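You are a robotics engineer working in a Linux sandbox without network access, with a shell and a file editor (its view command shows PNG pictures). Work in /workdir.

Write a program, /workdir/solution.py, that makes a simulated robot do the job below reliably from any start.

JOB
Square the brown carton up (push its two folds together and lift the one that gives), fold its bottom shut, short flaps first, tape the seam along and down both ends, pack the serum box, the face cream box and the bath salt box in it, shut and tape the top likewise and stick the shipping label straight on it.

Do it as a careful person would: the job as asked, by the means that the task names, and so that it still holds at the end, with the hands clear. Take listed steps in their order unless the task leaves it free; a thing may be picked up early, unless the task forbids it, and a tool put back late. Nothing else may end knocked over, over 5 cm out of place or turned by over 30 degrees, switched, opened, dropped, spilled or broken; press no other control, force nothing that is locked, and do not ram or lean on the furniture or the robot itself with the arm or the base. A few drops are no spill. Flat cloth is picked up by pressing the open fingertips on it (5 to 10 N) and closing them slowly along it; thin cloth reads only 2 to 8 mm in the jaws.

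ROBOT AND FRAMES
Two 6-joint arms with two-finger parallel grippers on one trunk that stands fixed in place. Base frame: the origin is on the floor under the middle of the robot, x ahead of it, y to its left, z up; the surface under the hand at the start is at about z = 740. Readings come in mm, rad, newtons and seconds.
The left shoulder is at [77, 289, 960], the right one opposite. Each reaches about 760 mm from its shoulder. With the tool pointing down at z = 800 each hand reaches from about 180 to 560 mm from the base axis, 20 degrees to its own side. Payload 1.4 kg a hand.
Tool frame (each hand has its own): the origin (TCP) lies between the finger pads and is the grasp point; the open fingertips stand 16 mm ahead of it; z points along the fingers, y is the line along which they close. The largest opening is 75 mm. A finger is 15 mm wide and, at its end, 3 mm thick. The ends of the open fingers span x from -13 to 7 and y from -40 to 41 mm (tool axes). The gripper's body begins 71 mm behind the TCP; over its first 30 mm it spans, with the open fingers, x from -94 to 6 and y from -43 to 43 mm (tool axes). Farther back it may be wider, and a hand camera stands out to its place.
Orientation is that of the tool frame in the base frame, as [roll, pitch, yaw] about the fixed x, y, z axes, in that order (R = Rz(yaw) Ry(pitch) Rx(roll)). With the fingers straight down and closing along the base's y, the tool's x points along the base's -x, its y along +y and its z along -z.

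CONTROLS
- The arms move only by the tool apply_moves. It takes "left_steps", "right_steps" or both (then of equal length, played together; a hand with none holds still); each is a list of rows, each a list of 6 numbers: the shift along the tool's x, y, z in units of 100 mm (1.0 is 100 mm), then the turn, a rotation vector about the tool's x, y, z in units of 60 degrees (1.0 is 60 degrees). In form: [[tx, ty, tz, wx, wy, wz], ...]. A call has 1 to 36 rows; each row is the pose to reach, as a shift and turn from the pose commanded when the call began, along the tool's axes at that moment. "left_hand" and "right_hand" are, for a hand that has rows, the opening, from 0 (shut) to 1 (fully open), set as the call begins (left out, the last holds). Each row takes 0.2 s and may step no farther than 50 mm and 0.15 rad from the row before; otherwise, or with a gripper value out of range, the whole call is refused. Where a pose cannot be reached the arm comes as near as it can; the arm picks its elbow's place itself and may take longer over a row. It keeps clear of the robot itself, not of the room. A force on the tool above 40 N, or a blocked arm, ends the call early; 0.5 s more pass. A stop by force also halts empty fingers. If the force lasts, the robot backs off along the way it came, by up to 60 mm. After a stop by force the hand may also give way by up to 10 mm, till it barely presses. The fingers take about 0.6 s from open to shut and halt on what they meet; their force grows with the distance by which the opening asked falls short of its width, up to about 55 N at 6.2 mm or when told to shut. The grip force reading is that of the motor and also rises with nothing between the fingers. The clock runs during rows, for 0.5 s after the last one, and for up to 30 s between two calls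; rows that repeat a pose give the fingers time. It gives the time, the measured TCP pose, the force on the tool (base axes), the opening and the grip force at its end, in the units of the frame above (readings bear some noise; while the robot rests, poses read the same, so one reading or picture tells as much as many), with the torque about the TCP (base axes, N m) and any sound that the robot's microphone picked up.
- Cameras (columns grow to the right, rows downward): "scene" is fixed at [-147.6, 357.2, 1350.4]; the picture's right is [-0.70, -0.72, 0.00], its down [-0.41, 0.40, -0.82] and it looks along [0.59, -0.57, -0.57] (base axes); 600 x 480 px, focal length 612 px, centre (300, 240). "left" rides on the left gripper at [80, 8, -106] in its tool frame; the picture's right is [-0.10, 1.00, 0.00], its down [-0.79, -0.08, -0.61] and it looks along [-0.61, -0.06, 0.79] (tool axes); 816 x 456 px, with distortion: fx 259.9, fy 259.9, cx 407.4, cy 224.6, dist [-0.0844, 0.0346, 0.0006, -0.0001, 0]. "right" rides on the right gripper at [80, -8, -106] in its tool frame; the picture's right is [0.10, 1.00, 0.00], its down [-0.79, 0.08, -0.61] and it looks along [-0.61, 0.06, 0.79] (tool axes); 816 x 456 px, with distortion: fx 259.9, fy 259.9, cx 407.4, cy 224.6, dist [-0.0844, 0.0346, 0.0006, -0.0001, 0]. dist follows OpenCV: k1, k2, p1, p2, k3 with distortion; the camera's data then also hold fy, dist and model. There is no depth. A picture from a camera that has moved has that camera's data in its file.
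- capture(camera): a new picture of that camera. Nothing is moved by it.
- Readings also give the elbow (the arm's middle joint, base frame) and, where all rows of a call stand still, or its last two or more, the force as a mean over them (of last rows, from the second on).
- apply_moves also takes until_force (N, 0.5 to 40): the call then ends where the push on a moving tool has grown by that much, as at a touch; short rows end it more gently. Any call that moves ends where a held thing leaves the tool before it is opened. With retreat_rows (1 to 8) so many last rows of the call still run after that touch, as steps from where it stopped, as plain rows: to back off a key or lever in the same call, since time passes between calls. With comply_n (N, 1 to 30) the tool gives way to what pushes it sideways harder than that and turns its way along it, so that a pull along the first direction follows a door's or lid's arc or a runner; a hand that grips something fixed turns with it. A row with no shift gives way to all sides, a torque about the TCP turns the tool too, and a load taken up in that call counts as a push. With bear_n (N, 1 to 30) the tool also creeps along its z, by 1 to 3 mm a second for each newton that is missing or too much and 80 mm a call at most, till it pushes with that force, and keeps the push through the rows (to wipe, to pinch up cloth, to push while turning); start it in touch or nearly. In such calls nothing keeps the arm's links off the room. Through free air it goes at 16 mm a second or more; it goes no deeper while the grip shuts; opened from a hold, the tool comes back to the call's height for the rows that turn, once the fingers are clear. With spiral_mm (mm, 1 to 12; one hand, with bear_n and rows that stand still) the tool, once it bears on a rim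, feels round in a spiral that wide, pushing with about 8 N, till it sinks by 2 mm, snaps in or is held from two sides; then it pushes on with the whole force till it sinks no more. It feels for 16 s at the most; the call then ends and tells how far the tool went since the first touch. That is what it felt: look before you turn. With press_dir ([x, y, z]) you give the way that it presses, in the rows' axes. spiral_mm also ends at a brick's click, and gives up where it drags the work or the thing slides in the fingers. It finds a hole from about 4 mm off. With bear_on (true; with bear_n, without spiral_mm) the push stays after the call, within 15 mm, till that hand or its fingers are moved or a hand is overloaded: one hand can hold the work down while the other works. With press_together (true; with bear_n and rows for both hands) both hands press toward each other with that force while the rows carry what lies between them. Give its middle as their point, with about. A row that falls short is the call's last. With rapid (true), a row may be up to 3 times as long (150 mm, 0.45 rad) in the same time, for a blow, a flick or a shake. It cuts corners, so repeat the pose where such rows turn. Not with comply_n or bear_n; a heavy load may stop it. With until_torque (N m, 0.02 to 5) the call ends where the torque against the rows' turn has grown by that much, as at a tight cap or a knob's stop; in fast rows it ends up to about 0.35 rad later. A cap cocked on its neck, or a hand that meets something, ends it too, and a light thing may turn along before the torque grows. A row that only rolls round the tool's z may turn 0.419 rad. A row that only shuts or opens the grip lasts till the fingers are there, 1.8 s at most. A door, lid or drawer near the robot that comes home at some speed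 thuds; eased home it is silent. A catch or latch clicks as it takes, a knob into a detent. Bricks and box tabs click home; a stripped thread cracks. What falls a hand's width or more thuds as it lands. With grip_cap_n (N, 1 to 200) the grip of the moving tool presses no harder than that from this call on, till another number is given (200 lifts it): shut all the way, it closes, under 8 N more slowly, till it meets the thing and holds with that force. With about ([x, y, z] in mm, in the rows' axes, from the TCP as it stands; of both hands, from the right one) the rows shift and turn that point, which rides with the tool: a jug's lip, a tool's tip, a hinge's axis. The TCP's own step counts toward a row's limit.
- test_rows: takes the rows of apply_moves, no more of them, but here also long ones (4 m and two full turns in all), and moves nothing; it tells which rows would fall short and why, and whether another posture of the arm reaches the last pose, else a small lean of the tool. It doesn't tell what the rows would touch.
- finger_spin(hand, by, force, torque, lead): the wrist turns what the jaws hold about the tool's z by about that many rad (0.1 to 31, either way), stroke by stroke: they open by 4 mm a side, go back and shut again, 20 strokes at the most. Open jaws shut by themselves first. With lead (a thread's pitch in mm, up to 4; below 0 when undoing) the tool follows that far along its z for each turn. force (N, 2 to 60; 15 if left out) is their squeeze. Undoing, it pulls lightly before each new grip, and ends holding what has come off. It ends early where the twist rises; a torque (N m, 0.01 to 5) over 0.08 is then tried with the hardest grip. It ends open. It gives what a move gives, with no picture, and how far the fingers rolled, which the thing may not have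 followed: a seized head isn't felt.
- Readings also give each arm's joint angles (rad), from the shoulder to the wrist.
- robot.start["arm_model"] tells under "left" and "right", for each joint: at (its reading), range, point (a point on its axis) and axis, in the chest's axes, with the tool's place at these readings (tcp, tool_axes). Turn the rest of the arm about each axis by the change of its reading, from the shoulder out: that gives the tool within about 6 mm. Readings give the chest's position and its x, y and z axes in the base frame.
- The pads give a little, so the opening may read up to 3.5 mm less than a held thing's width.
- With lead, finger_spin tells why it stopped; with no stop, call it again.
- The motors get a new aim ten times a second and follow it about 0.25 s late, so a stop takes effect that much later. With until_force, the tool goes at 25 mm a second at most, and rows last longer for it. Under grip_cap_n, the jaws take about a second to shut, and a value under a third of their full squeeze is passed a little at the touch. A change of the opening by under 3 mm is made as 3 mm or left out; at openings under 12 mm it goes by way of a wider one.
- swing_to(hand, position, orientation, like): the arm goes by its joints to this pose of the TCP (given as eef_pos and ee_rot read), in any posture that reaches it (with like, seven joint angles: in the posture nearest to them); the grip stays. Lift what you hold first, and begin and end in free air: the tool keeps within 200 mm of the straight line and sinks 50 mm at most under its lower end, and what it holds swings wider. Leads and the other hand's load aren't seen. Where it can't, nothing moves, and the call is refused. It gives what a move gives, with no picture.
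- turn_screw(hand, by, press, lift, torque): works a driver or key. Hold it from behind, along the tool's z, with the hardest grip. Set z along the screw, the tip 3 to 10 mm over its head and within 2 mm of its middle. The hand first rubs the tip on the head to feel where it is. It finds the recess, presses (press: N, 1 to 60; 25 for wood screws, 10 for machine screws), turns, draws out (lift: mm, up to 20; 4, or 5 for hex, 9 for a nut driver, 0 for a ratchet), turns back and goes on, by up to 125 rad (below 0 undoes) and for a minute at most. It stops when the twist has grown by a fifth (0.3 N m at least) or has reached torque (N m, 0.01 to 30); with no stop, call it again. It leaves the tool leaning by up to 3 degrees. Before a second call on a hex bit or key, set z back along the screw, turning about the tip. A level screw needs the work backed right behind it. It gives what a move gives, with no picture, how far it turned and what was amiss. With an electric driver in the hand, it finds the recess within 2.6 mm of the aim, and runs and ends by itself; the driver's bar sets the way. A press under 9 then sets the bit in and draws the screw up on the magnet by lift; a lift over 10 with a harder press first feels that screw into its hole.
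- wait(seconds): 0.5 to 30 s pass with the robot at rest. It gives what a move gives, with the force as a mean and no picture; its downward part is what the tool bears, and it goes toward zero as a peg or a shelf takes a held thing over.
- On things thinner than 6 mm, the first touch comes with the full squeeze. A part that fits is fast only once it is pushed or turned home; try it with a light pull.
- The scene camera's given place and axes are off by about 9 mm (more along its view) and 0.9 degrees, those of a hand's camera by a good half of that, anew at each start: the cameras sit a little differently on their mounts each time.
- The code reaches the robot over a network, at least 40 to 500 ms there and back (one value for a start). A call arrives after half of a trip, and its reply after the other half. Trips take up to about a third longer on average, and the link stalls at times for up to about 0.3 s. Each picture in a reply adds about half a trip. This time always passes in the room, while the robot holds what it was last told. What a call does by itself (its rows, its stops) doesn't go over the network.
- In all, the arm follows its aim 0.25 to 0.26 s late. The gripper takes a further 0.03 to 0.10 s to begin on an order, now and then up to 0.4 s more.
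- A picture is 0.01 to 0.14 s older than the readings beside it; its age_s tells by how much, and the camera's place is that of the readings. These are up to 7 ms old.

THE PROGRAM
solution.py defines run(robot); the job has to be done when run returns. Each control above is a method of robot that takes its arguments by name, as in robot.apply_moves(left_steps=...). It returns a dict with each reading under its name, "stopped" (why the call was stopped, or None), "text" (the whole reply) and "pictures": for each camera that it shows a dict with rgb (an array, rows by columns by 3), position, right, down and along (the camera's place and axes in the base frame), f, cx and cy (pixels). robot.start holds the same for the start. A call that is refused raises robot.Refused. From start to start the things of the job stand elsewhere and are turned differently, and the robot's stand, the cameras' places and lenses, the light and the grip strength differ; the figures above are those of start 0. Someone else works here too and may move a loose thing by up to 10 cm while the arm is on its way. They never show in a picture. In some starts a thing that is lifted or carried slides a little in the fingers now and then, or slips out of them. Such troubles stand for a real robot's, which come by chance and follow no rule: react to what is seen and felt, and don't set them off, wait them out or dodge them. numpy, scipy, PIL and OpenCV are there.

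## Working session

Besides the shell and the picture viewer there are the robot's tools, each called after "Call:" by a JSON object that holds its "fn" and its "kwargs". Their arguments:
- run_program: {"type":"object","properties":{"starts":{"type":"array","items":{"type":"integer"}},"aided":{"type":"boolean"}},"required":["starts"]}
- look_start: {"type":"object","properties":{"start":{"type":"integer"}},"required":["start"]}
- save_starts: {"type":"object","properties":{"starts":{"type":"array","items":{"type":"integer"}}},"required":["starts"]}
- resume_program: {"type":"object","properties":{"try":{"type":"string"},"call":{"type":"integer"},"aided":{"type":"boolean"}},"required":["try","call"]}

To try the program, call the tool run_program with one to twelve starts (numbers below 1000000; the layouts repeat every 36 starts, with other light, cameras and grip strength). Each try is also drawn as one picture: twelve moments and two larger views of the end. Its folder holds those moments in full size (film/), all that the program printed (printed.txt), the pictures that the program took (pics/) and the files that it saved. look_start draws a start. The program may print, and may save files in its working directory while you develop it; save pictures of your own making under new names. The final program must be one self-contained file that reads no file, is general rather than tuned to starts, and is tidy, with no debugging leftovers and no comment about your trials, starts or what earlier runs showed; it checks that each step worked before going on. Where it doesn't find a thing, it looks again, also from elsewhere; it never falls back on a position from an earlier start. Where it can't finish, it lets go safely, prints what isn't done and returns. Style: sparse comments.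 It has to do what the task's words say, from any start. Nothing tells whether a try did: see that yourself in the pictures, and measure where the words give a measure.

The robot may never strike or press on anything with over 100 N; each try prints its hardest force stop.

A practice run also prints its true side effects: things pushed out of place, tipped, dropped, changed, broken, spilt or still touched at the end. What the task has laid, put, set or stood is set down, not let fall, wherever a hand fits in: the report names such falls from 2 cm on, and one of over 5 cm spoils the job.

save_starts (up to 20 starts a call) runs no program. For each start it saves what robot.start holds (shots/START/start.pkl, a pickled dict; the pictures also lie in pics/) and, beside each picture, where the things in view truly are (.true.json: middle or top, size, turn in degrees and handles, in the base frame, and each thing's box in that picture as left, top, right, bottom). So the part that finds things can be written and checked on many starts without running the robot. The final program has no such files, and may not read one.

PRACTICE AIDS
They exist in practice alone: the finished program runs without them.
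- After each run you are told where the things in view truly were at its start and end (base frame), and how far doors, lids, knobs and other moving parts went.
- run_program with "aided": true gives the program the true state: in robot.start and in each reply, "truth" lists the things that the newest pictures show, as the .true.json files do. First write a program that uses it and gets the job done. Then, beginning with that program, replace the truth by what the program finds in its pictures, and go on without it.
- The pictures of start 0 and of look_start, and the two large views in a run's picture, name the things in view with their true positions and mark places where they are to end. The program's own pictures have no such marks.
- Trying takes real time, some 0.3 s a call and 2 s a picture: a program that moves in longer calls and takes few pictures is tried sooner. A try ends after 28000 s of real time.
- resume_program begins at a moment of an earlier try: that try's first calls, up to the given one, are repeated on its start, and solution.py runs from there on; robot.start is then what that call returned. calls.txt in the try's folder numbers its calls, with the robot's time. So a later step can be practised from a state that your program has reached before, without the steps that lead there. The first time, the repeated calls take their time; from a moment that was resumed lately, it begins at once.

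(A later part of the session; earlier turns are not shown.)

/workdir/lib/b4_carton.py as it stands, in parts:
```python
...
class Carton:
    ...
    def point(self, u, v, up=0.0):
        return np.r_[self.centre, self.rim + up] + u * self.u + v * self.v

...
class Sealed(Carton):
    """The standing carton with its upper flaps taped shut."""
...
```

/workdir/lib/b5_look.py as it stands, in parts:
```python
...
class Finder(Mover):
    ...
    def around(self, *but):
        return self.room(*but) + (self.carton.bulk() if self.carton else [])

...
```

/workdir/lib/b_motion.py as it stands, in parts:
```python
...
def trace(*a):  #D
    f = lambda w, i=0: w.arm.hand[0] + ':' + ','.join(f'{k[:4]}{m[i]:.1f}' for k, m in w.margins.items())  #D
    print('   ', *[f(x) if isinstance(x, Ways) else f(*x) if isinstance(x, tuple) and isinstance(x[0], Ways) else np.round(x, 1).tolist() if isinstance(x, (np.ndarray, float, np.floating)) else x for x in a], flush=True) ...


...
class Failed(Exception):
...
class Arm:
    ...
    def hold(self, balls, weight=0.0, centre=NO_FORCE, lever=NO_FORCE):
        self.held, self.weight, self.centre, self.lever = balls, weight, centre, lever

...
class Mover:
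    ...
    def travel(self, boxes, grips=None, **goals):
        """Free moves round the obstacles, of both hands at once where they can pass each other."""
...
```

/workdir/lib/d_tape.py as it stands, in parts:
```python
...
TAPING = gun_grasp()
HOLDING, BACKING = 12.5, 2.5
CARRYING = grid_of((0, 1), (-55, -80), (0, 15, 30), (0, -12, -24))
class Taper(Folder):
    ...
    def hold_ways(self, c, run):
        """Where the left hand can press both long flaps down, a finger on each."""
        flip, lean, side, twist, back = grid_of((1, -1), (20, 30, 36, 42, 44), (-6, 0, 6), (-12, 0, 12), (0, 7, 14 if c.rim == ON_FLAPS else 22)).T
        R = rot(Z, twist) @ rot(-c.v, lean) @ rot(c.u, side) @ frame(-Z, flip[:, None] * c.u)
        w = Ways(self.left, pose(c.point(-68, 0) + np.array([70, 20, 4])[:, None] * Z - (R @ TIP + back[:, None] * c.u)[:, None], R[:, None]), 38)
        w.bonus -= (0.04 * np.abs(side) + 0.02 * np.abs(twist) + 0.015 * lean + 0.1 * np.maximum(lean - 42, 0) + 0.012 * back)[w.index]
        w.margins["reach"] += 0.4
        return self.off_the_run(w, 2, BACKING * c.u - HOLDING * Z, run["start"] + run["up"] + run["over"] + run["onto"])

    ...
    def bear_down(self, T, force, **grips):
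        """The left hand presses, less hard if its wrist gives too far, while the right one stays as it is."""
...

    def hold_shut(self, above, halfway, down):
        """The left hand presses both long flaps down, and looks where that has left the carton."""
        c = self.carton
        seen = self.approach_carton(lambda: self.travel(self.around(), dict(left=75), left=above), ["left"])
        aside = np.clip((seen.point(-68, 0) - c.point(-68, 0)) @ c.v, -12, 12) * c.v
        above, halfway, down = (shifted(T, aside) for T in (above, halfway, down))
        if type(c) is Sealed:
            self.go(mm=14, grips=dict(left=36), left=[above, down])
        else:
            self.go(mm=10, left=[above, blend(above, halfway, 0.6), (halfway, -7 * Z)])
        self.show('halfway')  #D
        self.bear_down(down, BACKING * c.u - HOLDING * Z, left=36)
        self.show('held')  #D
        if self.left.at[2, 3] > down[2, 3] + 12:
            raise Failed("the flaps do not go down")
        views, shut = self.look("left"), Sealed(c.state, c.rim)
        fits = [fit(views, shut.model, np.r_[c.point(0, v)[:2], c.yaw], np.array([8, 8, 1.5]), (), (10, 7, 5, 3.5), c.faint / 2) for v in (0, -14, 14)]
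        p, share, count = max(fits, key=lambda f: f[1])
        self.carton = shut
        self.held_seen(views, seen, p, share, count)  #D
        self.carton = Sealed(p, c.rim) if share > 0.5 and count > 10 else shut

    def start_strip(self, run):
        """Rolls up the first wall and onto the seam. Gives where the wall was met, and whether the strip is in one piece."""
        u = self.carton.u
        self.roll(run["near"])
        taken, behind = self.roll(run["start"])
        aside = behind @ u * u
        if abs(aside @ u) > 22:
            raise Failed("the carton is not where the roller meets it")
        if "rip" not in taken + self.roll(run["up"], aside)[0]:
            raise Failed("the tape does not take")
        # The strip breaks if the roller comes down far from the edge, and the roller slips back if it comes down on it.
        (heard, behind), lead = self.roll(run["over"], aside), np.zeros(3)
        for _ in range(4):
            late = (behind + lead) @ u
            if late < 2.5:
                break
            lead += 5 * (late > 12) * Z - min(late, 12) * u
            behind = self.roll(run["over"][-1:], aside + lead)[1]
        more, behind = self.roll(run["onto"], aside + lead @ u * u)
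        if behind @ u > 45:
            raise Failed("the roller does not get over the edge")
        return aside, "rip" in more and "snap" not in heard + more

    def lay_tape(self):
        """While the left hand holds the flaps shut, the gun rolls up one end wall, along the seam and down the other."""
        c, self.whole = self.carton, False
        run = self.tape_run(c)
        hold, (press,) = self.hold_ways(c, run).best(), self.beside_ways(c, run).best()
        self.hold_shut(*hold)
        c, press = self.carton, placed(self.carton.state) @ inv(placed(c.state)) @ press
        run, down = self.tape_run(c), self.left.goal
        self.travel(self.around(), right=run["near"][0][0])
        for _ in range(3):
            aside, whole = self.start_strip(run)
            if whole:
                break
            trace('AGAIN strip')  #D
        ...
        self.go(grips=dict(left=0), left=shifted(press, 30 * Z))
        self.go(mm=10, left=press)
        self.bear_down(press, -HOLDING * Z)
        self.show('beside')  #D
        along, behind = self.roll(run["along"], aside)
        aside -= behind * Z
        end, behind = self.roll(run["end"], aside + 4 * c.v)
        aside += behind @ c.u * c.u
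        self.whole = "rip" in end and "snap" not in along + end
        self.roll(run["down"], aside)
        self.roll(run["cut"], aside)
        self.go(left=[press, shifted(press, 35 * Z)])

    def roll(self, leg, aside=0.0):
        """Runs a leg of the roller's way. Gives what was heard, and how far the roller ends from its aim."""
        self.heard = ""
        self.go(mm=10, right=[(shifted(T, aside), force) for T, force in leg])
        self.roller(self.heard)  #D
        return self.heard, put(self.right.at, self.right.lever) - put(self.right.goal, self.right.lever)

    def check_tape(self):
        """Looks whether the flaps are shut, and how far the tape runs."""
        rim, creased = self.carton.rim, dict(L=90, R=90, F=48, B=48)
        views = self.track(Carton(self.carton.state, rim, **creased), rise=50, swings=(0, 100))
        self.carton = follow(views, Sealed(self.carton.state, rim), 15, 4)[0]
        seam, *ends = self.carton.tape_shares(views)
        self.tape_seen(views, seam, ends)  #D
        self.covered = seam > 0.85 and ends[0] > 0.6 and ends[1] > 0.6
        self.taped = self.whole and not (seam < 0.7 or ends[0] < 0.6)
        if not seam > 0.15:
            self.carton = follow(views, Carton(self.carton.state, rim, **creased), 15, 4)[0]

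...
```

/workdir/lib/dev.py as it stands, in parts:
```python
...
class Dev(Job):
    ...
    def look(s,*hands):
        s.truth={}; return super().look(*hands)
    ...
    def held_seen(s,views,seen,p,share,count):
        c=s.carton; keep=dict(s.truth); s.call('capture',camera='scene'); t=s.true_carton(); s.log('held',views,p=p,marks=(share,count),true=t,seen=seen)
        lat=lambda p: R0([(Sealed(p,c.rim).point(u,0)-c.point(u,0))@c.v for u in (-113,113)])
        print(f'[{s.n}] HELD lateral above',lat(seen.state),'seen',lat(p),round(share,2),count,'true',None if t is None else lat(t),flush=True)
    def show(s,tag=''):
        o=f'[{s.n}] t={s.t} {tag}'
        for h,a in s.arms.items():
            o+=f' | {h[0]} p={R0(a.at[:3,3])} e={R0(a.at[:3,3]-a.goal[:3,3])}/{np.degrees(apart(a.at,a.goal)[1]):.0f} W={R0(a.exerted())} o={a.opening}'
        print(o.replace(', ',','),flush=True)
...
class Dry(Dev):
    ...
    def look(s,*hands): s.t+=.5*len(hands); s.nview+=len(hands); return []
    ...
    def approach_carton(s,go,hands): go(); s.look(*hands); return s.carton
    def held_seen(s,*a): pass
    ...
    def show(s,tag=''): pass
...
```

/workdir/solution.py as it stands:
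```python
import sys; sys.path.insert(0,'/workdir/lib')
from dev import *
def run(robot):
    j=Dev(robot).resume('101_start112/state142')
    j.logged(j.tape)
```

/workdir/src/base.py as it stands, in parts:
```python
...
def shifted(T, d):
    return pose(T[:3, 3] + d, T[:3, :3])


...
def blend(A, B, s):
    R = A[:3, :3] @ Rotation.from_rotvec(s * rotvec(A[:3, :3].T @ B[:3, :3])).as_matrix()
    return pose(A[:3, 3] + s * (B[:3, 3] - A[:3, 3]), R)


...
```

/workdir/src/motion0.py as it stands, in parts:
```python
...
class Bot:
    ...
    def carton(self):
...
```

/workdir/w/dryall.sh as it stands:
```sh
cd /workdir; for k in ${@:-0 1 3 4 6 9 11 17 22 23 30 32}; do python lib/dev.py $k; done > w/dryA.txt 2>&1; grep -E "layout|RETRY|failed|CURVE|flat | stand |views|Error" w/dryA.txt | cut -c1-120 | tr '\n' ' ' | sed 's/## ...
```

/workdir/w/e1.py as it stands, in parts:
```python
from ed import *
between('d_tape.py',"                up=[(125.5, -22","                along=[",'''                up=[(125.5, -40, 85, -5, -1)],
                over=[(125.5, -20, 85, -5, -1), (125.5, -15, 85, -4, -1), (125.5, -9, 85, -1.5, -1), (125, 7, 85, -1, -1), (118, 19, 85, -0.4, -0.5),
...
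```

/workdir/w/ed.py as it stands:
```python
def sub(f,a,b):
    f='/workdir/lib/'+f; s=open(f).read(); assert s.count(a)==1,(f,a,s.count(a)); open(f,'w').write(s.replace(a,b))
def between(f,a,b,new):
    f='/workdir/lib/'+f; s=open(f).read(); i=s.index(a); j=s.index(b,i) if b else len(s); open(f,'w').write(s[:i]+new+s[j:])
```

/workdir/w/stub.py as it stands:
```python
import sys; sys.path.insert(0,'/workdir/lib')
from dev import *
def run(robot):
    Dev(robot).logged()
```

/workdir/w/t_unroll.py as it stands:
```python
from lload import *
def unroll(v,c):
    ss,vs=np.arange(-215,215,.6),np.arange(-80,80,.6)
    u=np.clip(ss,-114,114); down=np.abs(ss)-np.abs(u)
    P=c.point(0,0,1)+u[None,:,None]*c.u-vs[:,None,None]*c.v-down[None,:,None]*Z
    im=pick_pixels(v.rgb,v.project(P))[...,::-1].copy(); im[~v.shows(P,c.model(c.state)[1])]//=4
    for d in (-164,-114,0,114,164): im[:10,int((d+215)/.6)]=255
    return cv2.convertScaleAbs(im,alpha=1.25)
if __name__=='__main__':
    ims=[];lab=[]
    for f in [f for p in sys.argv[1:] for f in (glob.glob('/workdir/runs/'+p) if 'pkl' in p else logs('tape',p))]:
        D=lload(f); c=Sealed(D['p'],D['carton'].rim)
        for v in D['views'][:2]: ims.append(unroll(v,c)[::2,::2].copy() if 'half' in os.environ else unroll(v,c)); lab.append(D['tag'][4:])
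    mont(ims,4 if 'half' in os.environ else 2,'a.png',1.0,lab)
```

View /workdir/w/a.png

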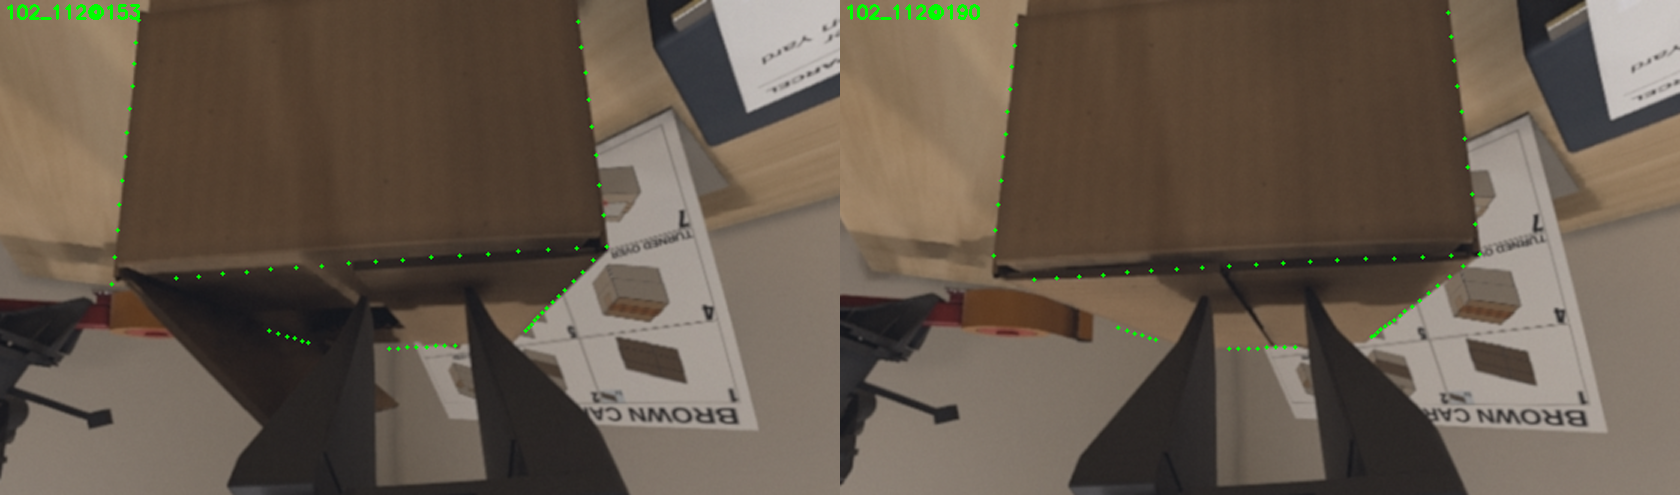

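```bash
cd /workdir/w; cat > e2.py <<'EOF'
from ed import *
between('d_tape.py',"    def hold_shut(self","    def start_strip",'''    def hold_shut(self, hold):
        """The left hand presses both long flaps down, and looks where that has left the carton and its fingers."""
        c = self.carton
        seen = self.approach_carton(lambda: self.travel(self.around(), dict(left=75), left=hold[0]), ["left"])
        aside = 0.5 * (seen.point(-68, 0) - c.point(-68, 0)) @ c.v
        self.carton = Sealed(c.state, c.rim)
        for _ in range(3):
            above, halfway, down = (shifted(T, aside * c.v) for T in hold)
            if type(c) is Sealed:
                self.go(mm=14, grips=dict(left=STRADDLE), left=[above, down])
            else:
                self.go(mm=10, grips=dict(left=75), left=[above, above, blend(above, halfway, 0.6), (halfway, -7 * Z)])
            self.show('halfway')  #D
            self.bear_down(down, BACKING * c.u - HOLDING * Z, left=STRADDLE)
            self.show('held')  #D
            if self.left.at[2, 3] > down[2, 3] + 12:
                raise Failed("the flaps do not go down")
            views, shut = self.look("left"), self.carton
            fits = [fit(views, shut.model, np.r_[shut.point(0, v)[:2], shut.yaw], np.array([8, 8, 1.5]), (), (10, 7, 5, 3.5), shut.faint) for v in (0, -14, 14)]
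            p, share, count = max(fits, key=lambda f: f[1])
            self.held_seen(views, seen, p, share, count)  #D
            if share > 0.45 and count > 10:
                self.carton = Sealed(p, c.rim)
            off = (put(self.left.at, TIP) - self.carton.point(0, 0)) @ self.carton.v
            trace('straddle', off)  #D
            if abs(off) < STRADDLE / 2 - 5 or type(c) is Sealed:
                return
            trace('AGAIN hold')  #D
            at = self.left.at
            self.go(mm=14, left=[at, shifted(at, 66 * Z)])
            aside = (self.carton.point(-68, 0) - c.point(-68, 0)) @ c.v - 0.25 * off
        raise Failed("the fingers slide off a flap")

''')
sub('d_tape.py',"HOLDING, BACKING = 12.5, 2.5","HOLDING, BACKING, STRADDLE = 12.5, 2.5, 42")
sub('d_tape.py',"R[:, None]), 38)","R[:, None]), STRADDLE)")
sub('d_tape.py',"self.hold_shut(*hold)","self.hold_shut(hold)")
sub('d_tape.py','''        if "rip" not in taken + self.roll(run["up"], aside)[0]:
            raise Failed("the tape does not take")
''','''        taken += self.roll(run["up"], aside)[0]
''')
sub('d_tape.py','''        more, behind = self.roll(run["onto"], aside + lead @ u * u)
        if behind @ u > 45:
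            raise Failed("the roller does not get over the edge")
        return aside, "rip" in more and "snap" not in heard + more
''','''        more, behind = self.roll(run["onto"], aside + lead @ u * u)
        if behind @ u > 45:
            raise Failed("the roller does not get over the edge")
        if "rip" not in more:
            raise Failed("the tape does not take")
        return aside, "rip" in taken + heard and "snap" not in heard + more
''')
sub('d_tape.py','''        self.whole = "rip" in end and "snap" not in along + end
        self.roll(run["down"], aside)
''','''        self.whole = "rip" in end + self.roll(run["down"], aside)[0] and "snap" not in along + end
''')
sub('d_tape.py','''not (seam < 0.7 or ends[0] < 0.6)''','''not (seam < 0.75 or ends[0] < 0.6 or ends[1] < 0.25)''')
sub('d_tape.py','''ends[0] > 0.6 and ends[1] > 0.6''','''ends[0] > 0.6 and not ends[1] < 0.25''')
EOF
python e2.py; bash dryall.sh 4 2>&1 | tail -3 | cut -c1-300; half=1 python t_unroll.py 102_start112; cp stub.py ../solution.py
```

```text
layout 4 stand 917 [452,-254,-45] 0.4 0.4 stand 843 [462,-276,-48] 0.5 0.5 flat [407,-317,-90] [414,-340,-77] 1 views 80 calls 265 t 754.8 
```

View /workdir/w/a.png

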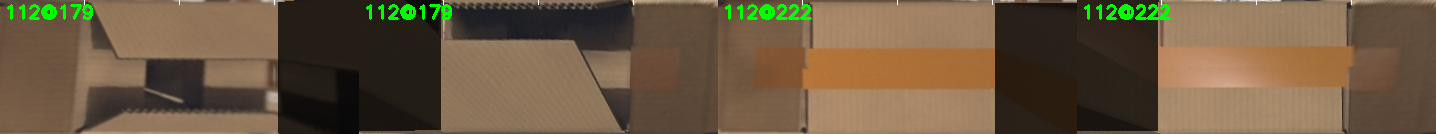

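Call:
{"fn": "run_program", "kwargs": {"starts": [112,116,113,137,148,114,76,40,65,110,128,46], "aided": true}}

```text
start 112: the program ran to its end; ended at 968 s after 395 calls; force stops 0; side effects: none; picture: runs/103_start112/film.png
truly, at the start (base frame, mm): brown carton middle [407.0, -317.0, 742.0], turned -90.0 degrees; serum box middle [255.0, -20.0, 759.0], turned -150.0 degrees; brown carton inside top [362.0, -317.0, 818.0], turned -90.0 degrees; face cream box middle [351.0, 81.0, 760.0], turned -93.0 degrees; bath salt box middle [383.0, -69.0, 756.0], turned -45.0 degrees; shipping label middle [523.0, -61.0, 815.0], turned -92.0 degrees; brown carton front bottom flap middle [318.0, -317.0, 742.0], turned to 0.0 degrees (shut 90.0, open 0.0); brown carton left bottom flap middle [322.0, -282.0, 748.0], turned to 0.0 degrees (shut 90.0, open 0.0); brown carton back bottom flap middle [319.0, -467.0, 751.0], turned to 0.0 degrees (shut 90.0, open 0.0); brown carton left wall middle [407.0, -282.0, 748.0], turned to 2.0 degrees (shut 90.0, open 0.0); brown carton back wall middle [407.0, -467.0, 751.0], turned to 178.0 degrees (shut 90.0, open 0.0); brown carton front top flap middle [496.0, -317.0, 742.0], turned to 0.0 degrees (shut 90.0, open 0.0); brown carton left top flap middle [492.0, -282.0, 748.0], turned to 0.0 degrees (shut 90.0, open 0.0); brown carton back top flap middle [496.0, -467.0, 751.0], turned to 0.0 degrees (shut 90.0, open 0.0); red tape gun middle [382.0, -635.0, 769.0], turned -27.0 degrees; face oil bottle middle [600.0, 455.0, 777.0], turned -90.0 degrees
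truly, at the end (base frame, mm): brown carton middle [517.0, -214.0, 792.0], turned -45.0 degrees; shipping label middle [495.0, -243.0, 845.0], turned -135.0 degrees; brown carton back top flap middle [440.0, -301.0, 843.0], turned to 90.3 degrees (shut 90.0, open 0.0); brown carton back wall middle [413.0, -328.0, 792.0], turned to 92.6 degrees (shut 90.0, open 0.0); brown carton left top flap middle [414.0, -218.0, 839.0], turned to 90.9 degrees (shut 90.0, open 0.0); brown carton front top flap middle [490.0, -241.0, 843.0], turned to 90.3 degrees (shut 90.0, open 0.0); brown carton left wall middle [385.0, -192.0, 792.0], turned to 87.4 degrees (shut 90.0, open 0.0); brown carton right wall middle [544.0, -350.0, 792.0], turned to 87.4 degrees (shut 90.0, open 0.0); red tape gun middle [369.0, -630.0, 769.0], turned -29.0 degrees; face oil bottle middle [600.0, 455.0, 777.0], turned -90.0 degrees; wrapped face soap middle [595.0, 540.0, 759.0], turned -90.0 degrees; pink pyjama shorts middle [621.0, 234.0, 781.0], its own corners (two of the hem, then the upper outer ends) [[577.0, 249.0, 745.0], [585.0, 138.0, 746.0], [698.0, 134.0, 745.0], [720.0, 263.0, 747.0]], the middle of its top edge [649.0, 168.0, 745.0], 17% lying open; washing basket middle [625.0, 214.0, 780.0], turned -90.0 degrees; balm stick middle [600.0, 620.0, 767.0], turned -90.0 degrees; label feeder middle [549.0, -62.0, 777.0], turned -92.0 degrees
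truly, parts that move: brown carton front bottom flap turns from 90 (shut) to 0 (open) degrees: 0 at the start, -12.9 to 90.3 on the way, 90 at the end; brown carton left bottom flap turns from 90 (shut) to 0 (open) degrees: 0 at the start, 0 to 160.6 on the way, 89.7 at the end; brown carton back bottom flap turns from 90 (shut) to 0 (open) degrees: 0 at the start, -27.7 to 90.3 on the way, 90 at the end; brown carton left wall turns from 90 (shut) to 0 (open) degrees: 2 at the start, 2 to 135 on the way, 87.4 at the end; brown carton back wall turns from 90 (shut) to 0 (open) degrees: 178 at the start, 45 to 178 on the way, 92.6 at the end; brown carton front top flap turns from 90 (shut) to 0 (open) degrees: 0 at the start, -15.1 to 90.3 on the way, 90.3 at the end; brown carton left top flap turns from 90 (shut) to 0 (open) degrees: 0 at the start, -15 to 163.4 on the way, 90.9 at the end; brown carton back top flap turns from 90 (shut) to 0 (open) degrees: 0 at the start, -13.3 to 90.4 on the way, 90.3 at the end
calls 395 t 967.6 truth used | 0 | AGAIN hold | done

start 116: the program ran to its end; ended at 879 s after 410 calls; force stops 0; side effects: none; picture: runs/103_start116/film.png
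truly, at the start (base frame, mm): brown carton middle [520.0, -98.0, 742.0], turned -115.0 degrees; serum box middle [376.0, 185.0, 759.0], turned 93.0 degrees; brown carton inside top [479.0, -79.0, 818.0], turned -115.0 degrees; face cream box middle [472.0, 286.0, 760.0], turned -77.0 degrees; bath salt box middle [501.0, 121.0, 756.0], turned 26.0 degrees; shipping label middle [617.0, 182.0, 815.0], turned -105.0 degrees; brown carton back bottom flap middle [375.0, -195.0, 751.0], turned to 0.0 degrees (shut 90.0, open 0.0); brown carton front bottom flap middle [439.0, -60.0, 742.0], turned to 0.0 degrees (shut 90.0, open 0.0); brown carton left bottom flap middle [458.0, -30.0, 748.0], turned to 0.0 degrees (shut 90.0, open 0.0); brown carton right bottom flap middle [363.0, -229.0, 744.0], turned to -0.0 degrees (shut 90.0, open 0.0); brown carton back wall middle [455.0, -234.0, 751.0], turned to 178.0 degrees (shut 90.0, open 0.0); brown carton left wall middle [535.0, -67.0, 748.0], turned to 2.0 degrees (shut 90.0, open 0.0); brown carton right wall middle [440.0, -266.0, 744.0], turned to 2.0 degrees (shut 90.0, open 0.0); brown carton back top flap middle [535.0, -272.0, 751.0], turned to 0.0 degrees (shut 90.0, open 0.0); brown carton front top flap middle [600.0, -136.0, 742.0], turned to 0.0 degrees (shut 90.0, open 0.0); brown carton left top flap middle [611.0, -103.0, 748.0], turned to 0.0 degrees (shut 90.0, open 0.0)
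truly, at the end (base frame, mm): brown carton middle [533.0, -162.0, 792.0], turned -48.0 degrees; shipping label middle [503.0, -191.0, 845.0], turned -138.0 degrees; brown carton back top flap middle [451.0, -244.0, 843.0], turned to 90.5 degrees (shut 90.0, open 0.0); brown carton back wall middle [423.0, -269.0, 792.0], turned to 92.2 degrees (shut 90.0, open 0.0); brown carton left top flap middle [429.0, -160.0, 835.0], turned to 96.7 degrees (shut 90.0, open 0.0); brown carton right top flap middle [527.0, -271.0, 834.0], turned to 97.5 degrees (shut 90.0, open 0.0); brown carton front top flap middle [505.0, -188.0, 843.0], turned to 90.4 degrees (shut 90.0, open 0.0); brown carton left wall middle [403.0, -133.0, 792.0], turned to 87.8 degrees (shut 90.0, open 0.0); brown carton right wall middle [553.0, -298.0, 792.0], turned to 87.8 degrees (shut 90.0, open 0.0); red tape gun middle [550.0, -508.0, 769.0], turned 20.0 degrees
truly, parts that move: brown carton back bottom flap turns from 90 (shut) to 0 (open) degrees: 0 at the start, -12.4 to 90.2 on the way, 90 at the end; brown carton front bottom flap turns from 90 (shut) to 0 (open) degrees: 0 at the start, -14 to 90.3 on the way, 90 at the end; brown carton left bottom flap turns from 90 (shut) to 0 (open) degrees: 0 at the start, 0 to 159.2 on the way, 89.7 at the end; brown carton right bottom flap turns from 90 (shut) to 0 (open) degrees: -0 at the start, -0 to 163.8 on the way, 89.7 at the end; brown carton back wall turns from 90 (shut) to 0 (open) degrees: 178 at the start, 45 to 178 on the way, 92.2 at the end; brown carton left wall turns from 90 (shut) to 0 (open) degrees: 2 at the start, 2 to 135 on the way, 87.8 at the end; brown carton right wall turns from 90 (shut) to 0 (open) degrees: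 2 at the start, 2 to 135 on the way, 87.8 at the end; brown carton back top flap turns from 90 (shut) to 0 (open) degrees: 0 at the start, -11.9 to 90.6 on the way, 90.5 at the end
calls 410 t 879.3 truth used | 0 | done

start 113: the program ran to its end; ended at 1116 s after 522 calls; force stops 0; side effects: none; picture: runs/103_start113/film.png
truly, at the start (base frame, mm): brown carton middle [415.0, -123.0, 742.0], turned -110.0 degrees; serum box middle [307.0, 283.0, 759.0], turned 91.0 degrees; brown carton inside top [373.0, -107.0, 818.0], turned -110.0 degrees; face cream box middle [404.0, 290.0, 760.0], turned -84.0 degrees; bath salt box middle [451.0, 185.0, 756.0], turned -36.0 degrees; shipping label middle [602.0, 195.0, 815.0], turned -75.0 degrees; brown carton front bottom flap middle [332.0, -92.0, 742.0], turned to 0.0 degrees (shut 90.0, open 0.0); brown carton left bottom flap middle [348.0, -60.0, 748.0], turned to 0.0 degrees (shut 90.0, open 0.0); brown carton back bottom flap middle [280.0, -233.0, 751.0], turned to 0.0 degrees (shut 90.0, open 0.0); brown carton left wall middle [427.0, -90.0, 748.0], turned to 2.0 degrees (shut 90.0, open 0.0); brown carton back wall middle [363.0, -263.0, 751.0], turned to 178.0 degrees (shut 90.0, open 0.0); brown carton right bottom flap middle [271.0, -267.0, 744.0], turned to -0.0 degrees (shut 90.0, open 0.0); brown carton right wall middle [351.0, -297.0, 744.0], turned to 2.0 degrees (shut 90.0, open 0.0); brown carton left top flap middle [507.0, -120.0, 748.0], turned to 0.0 degrees (shut 90.0, open 0.0); brown carton front top flap middle [499.0, -154.0, 742.0], turned to 0.0 degrees (shut 90.0, open 0.0); brown carton back top flap middle [446.0, -294.0, 751.0], turned to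 0.0 degrees (shut 90.0, open 0.0)
truly, at the end (base frame, mm): brown carton middle [555.0, -198.0, 792.0], turned -49.0 degrees; shipping label middle [530.0, -228.0, 845.0], turned -139.0 degrees; brown carton back top flap middle [471.0, -277.0, 843.0], turned to 90.2 degrees (shut 90.0, open 0.0); brown carton back wall middle [442.0, -302.0, 792.0], turned to 91.4 degrees (shut 90.0, open 0.0); red tape gun middle [416.0, -463.0, 769.0], turned -7.0 degrees; brown carton left top flap middle [451.0, -194.0, 839.0], turned to 90.0 degrees (shut 90.0, open 0.0); brown carton right top flap middle [547.0, -306.0, 839.0], turned to 90.0 degrees (shut 90.0, open 0.0); brown carton front top flap middle [527.0, -223.0, 843.0], turned to 90.3 degrees (shut 90.0, open 0.0); brown carton left wall middle [425.0, -166.0, 792.0], turned to 88.6 degrees (shut 90.0, open 0.0); brown carton right wall middle [573.0, -334.0, 792.0], turned to 88.6 degrees (shut 90.0, open 0.0); brown carton front bottom flap middle [527.0, -223.0, 742.0], turned to 90.0 degrees (shut 90.0, open 0.0); label feeder middle [627.0, 202.0, 777.0], turned -75.0 degrees; pink pyjama shorts middle [671.0, 434.0, 781.0], its own corners (two of the hem, then the upper outer ends) [[627.0, 449.0, 745.0], [635.0, 338.0, 746.0], [748.0, 334.0, 745.0], [770.0, 463.0, 747.0]], the middle of its top edge [699.0, 368.0, 745.0], 17% lying open; washing basket middle [675.0, 414.0, 780.0], turned -90.0 degrees
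truly, parts that move: brown carton front bottom flap turns from 90 (shut) to 0 (open) degrees: 0 at the start, -12.9 to 90.3 on the way, 90 at the end; brown carton left bottom flap turns from 90 (shut) to 0 (open) degrees: 0 at the start, 0 to 157.2 on the way, 89.7 at the end; brown carton back bottom flap turns from 90 (shut) to 0 (open) degrees: 0 at the start, -30.5 to 90.2 on the way, 90 at the end; brown carton left wall turns from 90 (shut) to 0 (open) degrees: 2 at the start, 2 to 135 on the way, 88.6 at the end; brown carton back wall turns from 90 (shut) to 0 (open) degrees: 178 at the start, 45 to 178 on the way, 91.4 at the end; brown carton right bottom flap turns from 90 (shut) to 0 (open) degrees: -0 at the start, -0 to 161.9 on the way, 89.7 at the end; brown carton right wall turns from 90 (shut) to 0 (open) degrees: 2 at the start, 2 to 135 on the way, 88.6 at the end; brown carton left top flap turns from 90 (shut) to 0 (open) degrees: 0 at the start, -14.3 to 155.9 on the way, 90 at the end
calls 522 t 1116.3 truth used | 0 | RETRY the tape does not take | RETRY the tape does not take | RETRY the tape does not take | RETRY the tape does not take | done

start 137: the program ran to its end; ended at 1170 s after 490 calls; force stops 0; side effects: none; picture: runs/103_start137/film.png
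truly, at the start (base frame, mm): brown carton middle [424.0, -235.0, 742.0], turned -103.0 degrees; serum box middle [252.0, 80.0, 759.0], turned -102.0 degrees; brown carton inside top [381.0, -225.0, 818.0], turned -103.0 degrees; face cream box middle [345.0, 141.0, 760.0], turned -85.0 degrees; bath salt box middle [397.0, 18.0, 756.0], turned -70.0 degrees; shipping label middle [500.0, 3.0, 815.0], turned -75.0 degrees; brown carton left bottom flap middle [350.0, -181.0, 748.0], turned to 0.0 degrees (shut 90.0, open 0.0); brown carton front bottom flap middle [338.0, -215.0, 742.0], turned to 0.0 degrees (shut 90.0, open 0.0); brown carton left wall middle [432.0, -200.0, 748.0], turned to 2.0 degrees (shut 90.0, open 0.0); brown carton back bottom flap middle [304.0, -361.0, 751.0], turned to 0.0 degrees (shut 90.0, open 0.0); brown carton back wall middle [390.0, -381.0, 751.0], turned to 178.0 degrees (shut 90.0, open 0.0); brown carton left top flap middle [515.0, -220.0, 748.0], turned to 0.0 degrees (shut 90.0, open 0.0); brown carton front top flap middle [511.0, -255.0, 742.0], turned to 0.0 degrees (shut 90.0, open 0.0); brown carton back top flap middle [477.0, -401.0, 751.0], turned to 0.0 degrees (shut 90.0, open 0.0); label feeder middle [526.0, 10.0, 777.0], turned -75.0 degrees; face oil bottle middle [600.0, 505.0, 777.0], turned -90.0 degrees
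truly, at the end (base frame, mm): brown carton middle [530.0, -203.0, 792.0], turned -48.0 degrees; shipping label middle [508.0, -231.0, 845.0], turned -138.0 degrees; brown carton back top flap middle [449.0, -286.0, 843.0], turned to 90.2 degrees (shut 90.0, open 0.0); brown carton back wall middle [421.0, -312.0, 792.0], turned to 92.5 degrees (shut 90.0, open 0.0); brown carton left top flap middle [427.0, -202.0, 839.0], turned to 90.0 degrees (shut 90.0, open 0.0); brown carton right top flap middle [524.0, -313.0, 839.0], turned to 90.0 degrees (shut 90.0, open 0.0); brown carton front top flap middle [502.0, -229.0, 843.0], turned to 90.3 degrees (shut 90.0, open 0.0); brown carton left wall middle [400.0, -175.0, 792.0], turned to 87.5 degrees (shut 90.0, open 0.0); brown carton right wall middle [551.0, -340.0, 792.0], turned to 87.5 degrees (shut 90.0, open 0.0); red tape gun middle [373.0, -593.0, 769.0], turned 5.0 degrees; brown carton front bottom flap middle [502.0, -229.0, 742.0], turned to 90.0 degrees (shut 90.0, open 0.0); face oil bottle middle [600.0, 505.0, 777.0], turned -90.0 degrees; pink pyjama shorts middle [621.0, 284.0, 781.0], its own corners (two of the hem, then the upper outer ends) [[577.0, 299.0, 745.0], [585.0, 188.0, 746.0], [698.0, 184.0, 745.0], [720.0, 313.0, 747.0]], the middle of its top edge [649.0, 218.0, 745.0], 17% lying open; washing basket middle [625.0, 264.0, 780.0], turned -90.0 degrees; wrapped face soap middle [595.0, 590.0, 759.0], turned -90.0 degrees
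truly, parts that move: brown carton left bottom flap turns from 90 (shut) to 0 (open) degrees: 0 at the start, -0.1 to 162.7 on the way, 89.7 at the end; brown carton front bottom flap turns from 90 (shut) to 0 (open) degrees: 0 at the start, -12.2 to 90.5 on the way, 90 at the end; brown carton left wall turns from 90 (shut) to 0 (open) degrees: 2 at the start, 2 to 135 on the way, 87.5 at the end; brown carton back bottom flap turns from 90 (shut) to 0 (open) degrees: 0 at the start, -22.8 to 90.5 on the way, 90 at the end; brown carton back wall turns from 90 (shut) to 0 (open) degrees: 178 at the start, 45 to 178 on the way, 92.5 at the end; brown carton left top flap turns from 90 (shut) to 0 (open) degrees: 0 at the start, -14.3 to 159.2 on the way, 90 at the end; brown carton front top flap turns from 90 (shut) to 0 (open) degrees: 0 at the start, -13.1 to 90.3 on the way, 90.3 at the end; brown carton back top flap turns from 90 (shut) to 0 (open) degrees: 0 at the start, -13.3 to 90.3 on the way, 90.2 at the end
calls 490 t 1170.0 truth used | 0 | RETRY stopped in row 5 (right hand): the held thing left the tool; the | MOVED the bath salt box had to be slid | done

start 148: the program ran to its end; ended at 1010 s after 483 calls; force stops 0; side effects: none; picture: runs/103_start148/film.png
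truly, at the start (base frame, mm): brown carton middle [407.0, -317.0, 742.0], turned -90.0 degrees; serum box middle [255.0, -20.0, 759.0], turned -150.0 degrees; brown carton inside top [362.0, -317.0, 818.0], turned -90.0 degrees; face cream box middle [351.0, 81.0, 760.0], turned -93.0 degrees; bath salt box middle [383.0, -69.0, 756.0], turned -45.0 degrees; shipping label middle [523.0, -61.0, 815.0], turned -92.0 degrees; brown carton front bottom flap middle [318.0, -317.0, 742.0], turned to 0.0 degrees (shut 90.0, open 0.0); brown carton left bottom flap middle [322.0, -282.0, 748.0], turned to 0.0 degrees (shut 90.0, open 0.0); brown carton back bottom flap middle [319.0, -467.0, 751.0], turned to 0.0 degrees (shut 90.0, open 0.0); brown carton left wall middle [407.0, -282.0, 748.0], turned to 2.0 degrees (shut 90.0, open 0.0); brown carton back wall middle [407.0, -467.0, 751.0], turned to 178.0 degrees (shut 90.0, open 0.0); brown carton right bottom flap middle [323.0, -502.0, 744.0], turned to -0.0 degrees (shut 90.0, open 0.0); brown carton right wall middle [408.0, -502.0, 744.0], turned to 2.0 degrees (shut 90.0, open 0.0); brown carton front top flap middle [496.0, -317.0, 742.0], turned to 0.0 degrees (shut 90.0, open 0.0); brown carton left top flap middle [492.0, -282.0, 748.0], turned to 0.0 degrees (shut 90.0, open 0.0); brown carton back top flap middle [496.0, -467.0, 751.0], turned to 0.0 degrees (shut 90.0, open 0.0)
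truly, at the end (base frame, mm): brown carton middle [510.0, -211.0, 792.0], turned -44.0 degrees; shipping label middle [488.0, -239.0, 845.0], turned -135.0 degrees; brown carton back top flap middle [435.0, -299.0, 843.0], turned to 90.5 degrees (shut 90.0, open 0.0); brown carton back wall middle [408.0, -326.0, 792.0], turned to 92.5 degrees (shut 90.0, open 0.0); brown carton left top flap middle [407.0, -216.0, 837.0], turned to 93.8 degrees (shut 90.0, open 0.0); brown carton right top flap middle [511.0, -321.0, 833.0], turned to 98.8 degrees (shut 90.0, open 0.0); brown carton front top flap middle [484.0, -239.0, 843.0], turned to 90.4 degrees (shut 90.0, open 0.0); brown carton left wall middle [379.0, -191.0, 792.0], turned to 87.5 degrees (shut 90.0, open 0.0); brown carton right wall middle [539.0, -347.0, 792.0], turned to 87.5 degrees (shut 90.0, open 0.0); red tape gun middle [372.0, -632.0, 769.0], turned -29.0 degrees; face oil bottle middle [600.0, 455.0, 777.0], turned -90.0 degrees; wrapped face soap middle [595.0, 540.0, 759.0], turned -90.0 degrees; pink pyjama shorts middle [621.0, 234.0, 781.0], its own corners (two of the hem, then the upper outer ends) [[577.0, 249.0, 745.0], [585.0, 138.0, 746.0], [698.0, 134.0, 745.0], [720.0, 263.0, 747.0]], the middle of its top edge [649.0, 168.0, 745.0], 17% lying open; washing basket middle [625.0, 214.0, 780.0], turned -90.0 degrees; balm stick middle [600.0, 620.0, 767.0], turned -90.0 degrees; label feeder middle [549.0, -62.0, 777.0], turned -92.0 degrees
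truly, parts that move: brown carton front bottom flap turns from 90 (shut) to 0 (open) degrees: 0 at the start, -11.9 to 90.3 on the way, 90.1 at the end; brown carton left bottom flap turns from 90 (shut) to 0 (open) degrees: 0 at the start, 0 to 162.6 on the way, 89.7 at the end; brown carton back bottom flap turns from 90 (shut) to 0 (open) degrees: 0 at the start, -33.5 to 90.4 on the way, 90 at the end; brown carton left wall turns from 90 (shut) to 0 (open) degrees: 2 at the start, 2 to 135 on the way, 87.5 at the end; brown carton back wall turns from 90 (shut) to 0 (open) degrees: 178 at the start, 45 to 178 on the way, 92.5 at the end; brown carton right bottom flap turns from 90 (shut) to 0 (open) degrees: -0 at the start, -0 to 163.3 on the way, 89.7 at the end; brown carton right wall turns from 90 (shut) to 0 (open) degrees: 2 at the start, 2 to 135 on the way, 87.5 at the end; brown carton front top flap turns from 90 (shut) to 0 (open) degrees: 0 at the start, -16.2 to 90.4 on the way, 90.4 at the end
calls 483 t 1009.7 truth used | 0 | RETRY the carton is not where the roller meets it | done

start 114: the program ran to its end; ended at 997 s after 396 calls; force stops 0; side effects: none; picture: runs/103_start114/film.png
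truly, at the start (base frame, mm): brown carton middle [420.0, -288.0, 742.0], turned -68.0 degrees; serum box middle [251.0, -30.0, 759.0], turned -71.0 degrees; brown carton inside top [378.0, -305.0, 818.0], turned -68.0 degrees; face cream box middle [363.0, 91.0, 760.0], turned -85.0 degrees; bath salt box middle [391.0, -33.0, 756.0], turned -39.0 degrees; shipping label middle [528.0, -23.0, 815.0], turned -90.0 degrees; brown carton front bottom flap middle [337.0, -321.0, 742.0], turned to 0.0 degrees (shut 90.0, open 0.0); brown carton left bottom flap middle [328.0, -287.0, 748.0], turned to 0.0 degrees (shut 90.0, open 0.0); brown carton back bottom flap middle [393.0, -460.0, 751.0], turned to 0.0 degrees (shut 90.0, open 0.0); brown carton left wall middle [407.0, -256.0, 748.0], turned to 2.0 degrees (shut 90.0, open 0.0); brown carton back wall middle [475.0, -427.0, 751.0], turned to 178.0 degrees (shut 90.0, open 0.0); face oil bottle middle [600.0, 455.0, 777.0], turned -90.0 degrees; brown carton left top flap middle [486.0, -224.0, 748.0], turned to 0.0 degrees (shut 90.0, open 0.0); brown carton front top flap middle [502.0, -255.0, 742.0], turned to 0.0 degrees (shut 90.0, open 0.0); brown carton back top flap middle [558.0, -394.0, 751.0], turned to 0.0 degrees (shut 90.0, open 0.0); red tape gun middle [435.0, -605.0, 769.0], turned -14.0 degrees
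truly, at the end (base frame, mm): brown carton middle [524.0, -208.0, 792.0], turned -46.0 degrees; shipping label middle [499.0, -240.0, 845.0], turned -137.0 degrees; brown carton back top flap middle [444.0, -292.0, 843.0], turned to 90.2 degrees (shut 90.0, open 0.0); brown carton back wall middle [416.0, -318.0, 792.0], turned to 91.7 degrees (shut 90.0, open 0.0); brown carton left top flap middle [420.0, -210.0, 839.0], turned to 90.0 degrees (shut 90.0, open 0.0); brown carton right top flap middle [521.0, -317.0, 839.0], turned to 90.0 degrees (shut 90.0, open 0.0); brown carton front top flap middle [496.0, -235.0, 843.0], turned to 90.3 degrees (shut 90.0, open 0.0); brown carton left wall middle [392.0, -183.0, 792.0], turned to 88.3 degrees (shut 90.0, open 0.0); red tape gun middle [427.0, -601.0, 769.0], turned -15.0 degrees; face oil bottle middle [600.0, 455.0, 777.0], turned -90.0 degrees; wrapped face soap middle [595.0, 540.0, 759.0], turned -90.0 degrees; pink pyjama shorts middle [621.0, 234.0, 781.0], its own corners (two of the hem, then the upper outer ends) [[577.0, 249.0, 745.0], [585.0, 138.0, 746.0], [698.0, 134.0, 745.0], [720.0, 263.0, 747.0]], the middle of its top edge [649.0, 168.0, 745.0], 17% lying open; washing basket middle [625.0, 214.0, 780.0], turned -90.0 degrees; balm stick middle [600.0, 620.0, 767.0], turned -90.0 degrees
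truly, parts that move: brown carton front bottom flap turns from 90 (shut) to 0 (open) degrees: 0 at the start, -12.6 to 90.3 on the way, 90 at the end; brown carton left bottom flap turns from 90 (shut) to 0 (open) degrees: 0 at the start, 0 to 158 on the way, 89.7 at the end; brown carton back bottom flap turns from 90 (shut) to 0 (open) degrees: 0 at the start, -27.5 to 90.3 on the way, 90 at the end; brown carton left wall turns from 90 (shut) to 0 (open) degrees: 2 at the start, 2 to 135 on the way, 88.3 at the end; brown carton back wall turns from 90 (shut) to 0 (open) degrees: 178 at the start, 45 to 178 on the way, 91.7 at the end; brown carton left top flap turns from 90 (shut) to 0 (open) degrees: 0 at the start, -14.8 to 158.6 on the way, 90 at the end; brown carton front top flap turns from 90 (shut) to 0 (open) degrees: 0 at the start, -19.2 to 90.3 on the way, 90.3 at the end; brown carton back top flap turns from 90 (shut) to 0 (open) degrees: 0 at the start, -12.7 to 90.3 on the way, 90.2 at the end
calls 396 t 996.5 truth used | 0 | MOVED the bath salt box has moved | done

start 76: the program ran to its end; ended at 712 s after 367 calls; force stops 0; side effects: none; picture: runs/103_start76/film.png
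truly, at the start (base frame, mm): brown carton middle [407.0, -317.0, 742.0], turned -90.0 degrees; serum box middle [255.0, -20.0, 759.0], turned -150.0 degrees; brown carton inside top [362.0, -317.0, 818.0], turned -90.0 degrees; face cream box middle [351.0, 81.0, 760.0], turned -93.0 degrees; bath salt box middle [383.0, -69.0, 756.0], turned -45.0 degrees; shipping label middle [523.0, -61.0, 815.0], turned -92.0 degrees; brown carton left bottom flap middle [322.0, -282.0, 748.0], turned to 0.0 degrees (shut 90.0, open 0.0); brown carton front bottom flap middle [318.0, -317.0, 742.0], turned to 0.0 degrees (shut 90.0, open 0.0); brown carton left wall middle [407.0, -282.0, 748.0], turned to 2.0 degrees (shut 90.0, open 0.0); brown carton back bottom flap middle [319.0, -467.0, 751.0], turned to 0.0 degrees (shut 90.0, open 0.0); brown carton left top flap middle [492.0, -282.0, 748.0], turned to 0.0 degrees (shut 90.0, open 0.0); brown carton back wall middle [407.0, -467.0, 751.0], turned to 178.0 degrees (shut 90.0, open 0.0); brown carton front top flap middle [496.0, -317.0, 742.0], turned to 0.0 degrees (shut 90.0, open 0.0); brown carton right bottom flap middle [323.0, -502.0, 744.0], turned to -0.0 degrees (shut 90.0, open 0.0); brown carton right wall middle [408.0, -502.0, 744.0], turned to 2.0 degrees (shut 90.0, open 0.0); brown carton back top flap middle [496.0, -467.0, 751.0], turned to 0.0 degrees (shut 90.0, open 0.0)
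truly, at the end (base frame, mm): brown carton middle [447.0, -321.0, 866.0], turned -34.0 degrees; serum box middle [255.0, -20.0, 759.0], turned -150.0 degrees; brown carton inside top [489.0, -257.0, 911.0], turned -34.0 degrees; face cream box middle [351.0, 81.0, 760.0], turned -93.0 degrees; bath salt box middle [381.0, -34.0, 756.0], turned -89.0 degrees; shipping label middle [523.0, -61.0, 815.0], turned -92.0 degrees; brown carton front bottom flap middle [468.0, -289.0, 917.0], turned to 90.3 degrees (shut 90.0, open 0.0); brown carton left bottom flap middle [429.0, -219.0, 912.0], turned to 92.6 degrees (shut 90.0, open 0.0); brown carton left wall middle [398.0, -197.0, 866.0], turned to 87.6 degrees (shut 90.0, open 0.0); brown carton front top flap middle [447.0, -321.0, 778.0], turned to 0.4 degrees (shut 90.0, open 0.0); brown carton back bottom flap middle [516.0, -228.0, 917.0], turned to 90.4 degrees (shut 90.0, open 0.0); brown carton right bottom flap middle [554.0, -298.0, 910.0], turned to 94.1 degrees (shut 90.0, open 0.0); brown carton left top flap middle [398.0, -197.0, 782.0], turned to -0.0 degrees (shut 90.0, open 0.0); brown carton right wall middle [585.0, -320.0, 866.0], turned to 87.6 degrees (shut 90.0, open 0.0); brown carton back wall middle [537.0, -196.0, 866.0], turned to 92.4 degrees (shut 90.0, open 0.0); brown carton right top flap middle [585.0, -320.0, 782.0], turned to 0.0 degrees (shut 90.0, open 0.0)
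truly, parts that move: brown carton left bottom flap turns from 90 (shut) to 0 (open) degrees: 0 at the start, 0 to 158.6 on the way, 92.6 at the end; brown carton front bottom flap turns from 90 (shut) to 0 (open) degrees: 0 at the start, -11.9 to 90.4 on the way, 90.3 at the end; brown carton left wall turns from 90 (shut) to 0 (open) degrees: 2 at the start, 2 to 135 on the way, 87.6 at the end; brown carton back bottom flap turns from 90 (shut) to 0 (open) degrees: 0 at the start, -28.2 to 90.4 on the way, 90.4 at the end; brown carton left top flap turns from 90 (shut) to 0 (open) degrees: 0 at the start, 0 to 0 on the way, -0 at the end; brown carton back wall turns from 90 (shut) to 0 (open) degrees: 178 at the start, 45 to 178 on the way, 92.4 at the end; brown carton front top flap turns from 90 (shut) to 0 (open) degrees: 0 at the start, -0.4 to 1.5 on the way, 0.4 at the end; brown carton right bottom flap turns from 90 (shut) to 0 (open) degrees: -0 at the start, -0 to 161.5 on the way, 94.1 at the end
calls 367 t 712.0 truth used | 0 | RETRY the hand cannot get there | RETRY the hand cannot get there | RETRY the hand cannot get there | turning it upright failed: it did not work in several tries | not done: turning it upright, packing the boxes, folding its top shut,

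start 40: the program ran to its end; ended at 667 s after 326 calls; force stops 0; side effects: none; picture: runs/103_start40/film.png
truly, at the start (base frame, mm): brown carton middle [407.0, -317.0, 742.0], turned -90.0 degrees; serum box middle [255.0, -20.0, 759.0], turned -150.0 degrees; brown carton inside top [362.0, -317.0, 818.0], turned -90.0 degrees; face cream box middle [351.0, 81.0, 760.0], turned -93.0 degrees; bath salt box middle [383.0, -69.0, 756.0], turned -45.0 degrees; shipping label middle [523.0, -61.0, 815.0], turned -92.0 degrees; brown carton front bottom flap middle [318.0, -317.0, 742.0], turned to 0.0 degrees (shut 90.0, open 0.0); brown carton back bottom flap middle [319.0, -467.0, 751.0], turned to 0.0 degrees (shut 90.0, open 0.0); brown carton left bottom flap middle [322.0, -282.0, 748.0], turned to 0.0 degrees (shut 90.0, open 0.0); brown carton right bottom flap middle [323.0, -502.0, 744.0], turned to -0.0 degrees (shut 90.0, open 0.0); brown carton back wall middle [407.0, -467.0, 751.0], turned to 178.0 degrees (shut 90.0, open 0.0); brown carton left wall middle [407.0, -282.0, 748.0], turned to 2.0 degrees (shut 90.0, open 0.0); brown carton right wall middle [408.0, -502.0, 744.0], turned to 2.0 degrees (shut 90.0, open 0.0); brown carton front top flap middle [496.0, -317.0, 742.0], turned to 0.0 degrees (shut 90.0, open 0.0); brown carton back top flap middle [496.0, -467.0, 751.0], turned to 0.0 degrees (shut 90.0, open 0.0); brown carton left top flap middle [492.0, -282.0, 748.0], turned to 0.0 degrees (shut 90.0, open 0.0)
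truly, at the end (base frame, mm): brown carton middle [550.0, -375.0, 792.0], turned -117.0 degrees; serum box middle [255.0, -20.0, 759.0], turned -150.0 degrees; face cream box middle [351.0, 81.0, 760.0], turned -93.0 degrees; bath salt box middle [381.0, -35.0, 756.0], turned -90.0 degrees; shipping label middle [523.0, -61.0, 815.0], turned -92.0 degrees; brown carton back top flap middle [411.0, -310.0, 881.0], turned to 0.7 degrees (shut 90.0, open 0.0); brown carton right top flap middle [429.0, -442.0, 877.0], turned to -0.1 degrees (shut 90.0, open 0.0); brown carton back wall middle [411.0, -310.0, 792.0], turned to 92.3 degrees (shut 90.0, open 0.0); brown carton right wall middle [429.0, -442.0, 792.0], turned to 87.7 degrees (shut 90.0, open 0.0); brown carton front top flap middle [549.0, -375.0, 881.0], turned to 0.3 degrees (shut 90.0, open 0.0); brown carton right bottom flap middle [445.0, -408.0, 748.0], turned to 92.9 degrees (shut 90.0, open 0.0); brown carton left top flap middle [531.0, -244.0, 877.0], turned to 1.3 degrees (shut 90.0, open 0.0); brown carton back bottom flap middle [444.0, -328.0, 742.0], turned to 90.4 degrees (shut 90.0, open 0.0); brown carton left wall middle [531.0, -243.0, 792.0], turned to 87.7 degrees (shut 90.0, open 0.0); brown carton left bottom flap middle [515.0, -278.0, 746.0], turned to 90.7 degrees (shut 90.0, open 0.0); red tape gun middle [364.0, -630.0, 769.0], turned -30.0 degrees
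truly, parts that move: brown carton front bottom flap turns from 90 (shut) to 0 (open) degrees: 0 at the start, -12.5 to 90.4 on the way, 90.3 at the end; brown carton back bottom flap turns from 90 (shut) to 0 (open) degrees: 0 at the start, -21.9 to 90.5 on the way, 90.4 at the end; brown carton left bottom flap turns from 90 (shut) to 0 (open) degrees: 0 at the start, 0 to 159.1 on the way, 90.7 at the end; brown carton right bottom flap turns from 90 (shut) to 0 (open) degrees: -0 at the start, -0 to 162.9 on the way, 92.9 at the end; brown carton back wall turns from 90 (shut) to 0 (open) degrees: 178 at the start, 45 to 178 on the way, 92.3 at the end; brown carton left wall turns from 90 (shut) to 0 (open) degrees: 2 at the start, 2 to 135 on the way, 87.7 at the end; brown carton right wall turns from 90 (shut) to 0 (open) degrees: 2 at the start, 2 to 135 on the way, 87.7 at the end; brown carton front top flap turns from 90 (shut) to 0 (open) degrees: 0 at the start, 0 to 3.6 on the way, 0.3 at the end
calls 326 t 666.7 truth used | 0 | RETRY the tape does not take | RETRY the hand cannot get there | RETRY the hand cannot get there | turning it upright failed: it did not work in several tries | not done: turning it upright, packing the boxes, folding its top shut,

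start 65: the program ran to its end; ended at 815 s after 374 calls; force stops 0; side effects: none; picture: runs/103_start65/film.png
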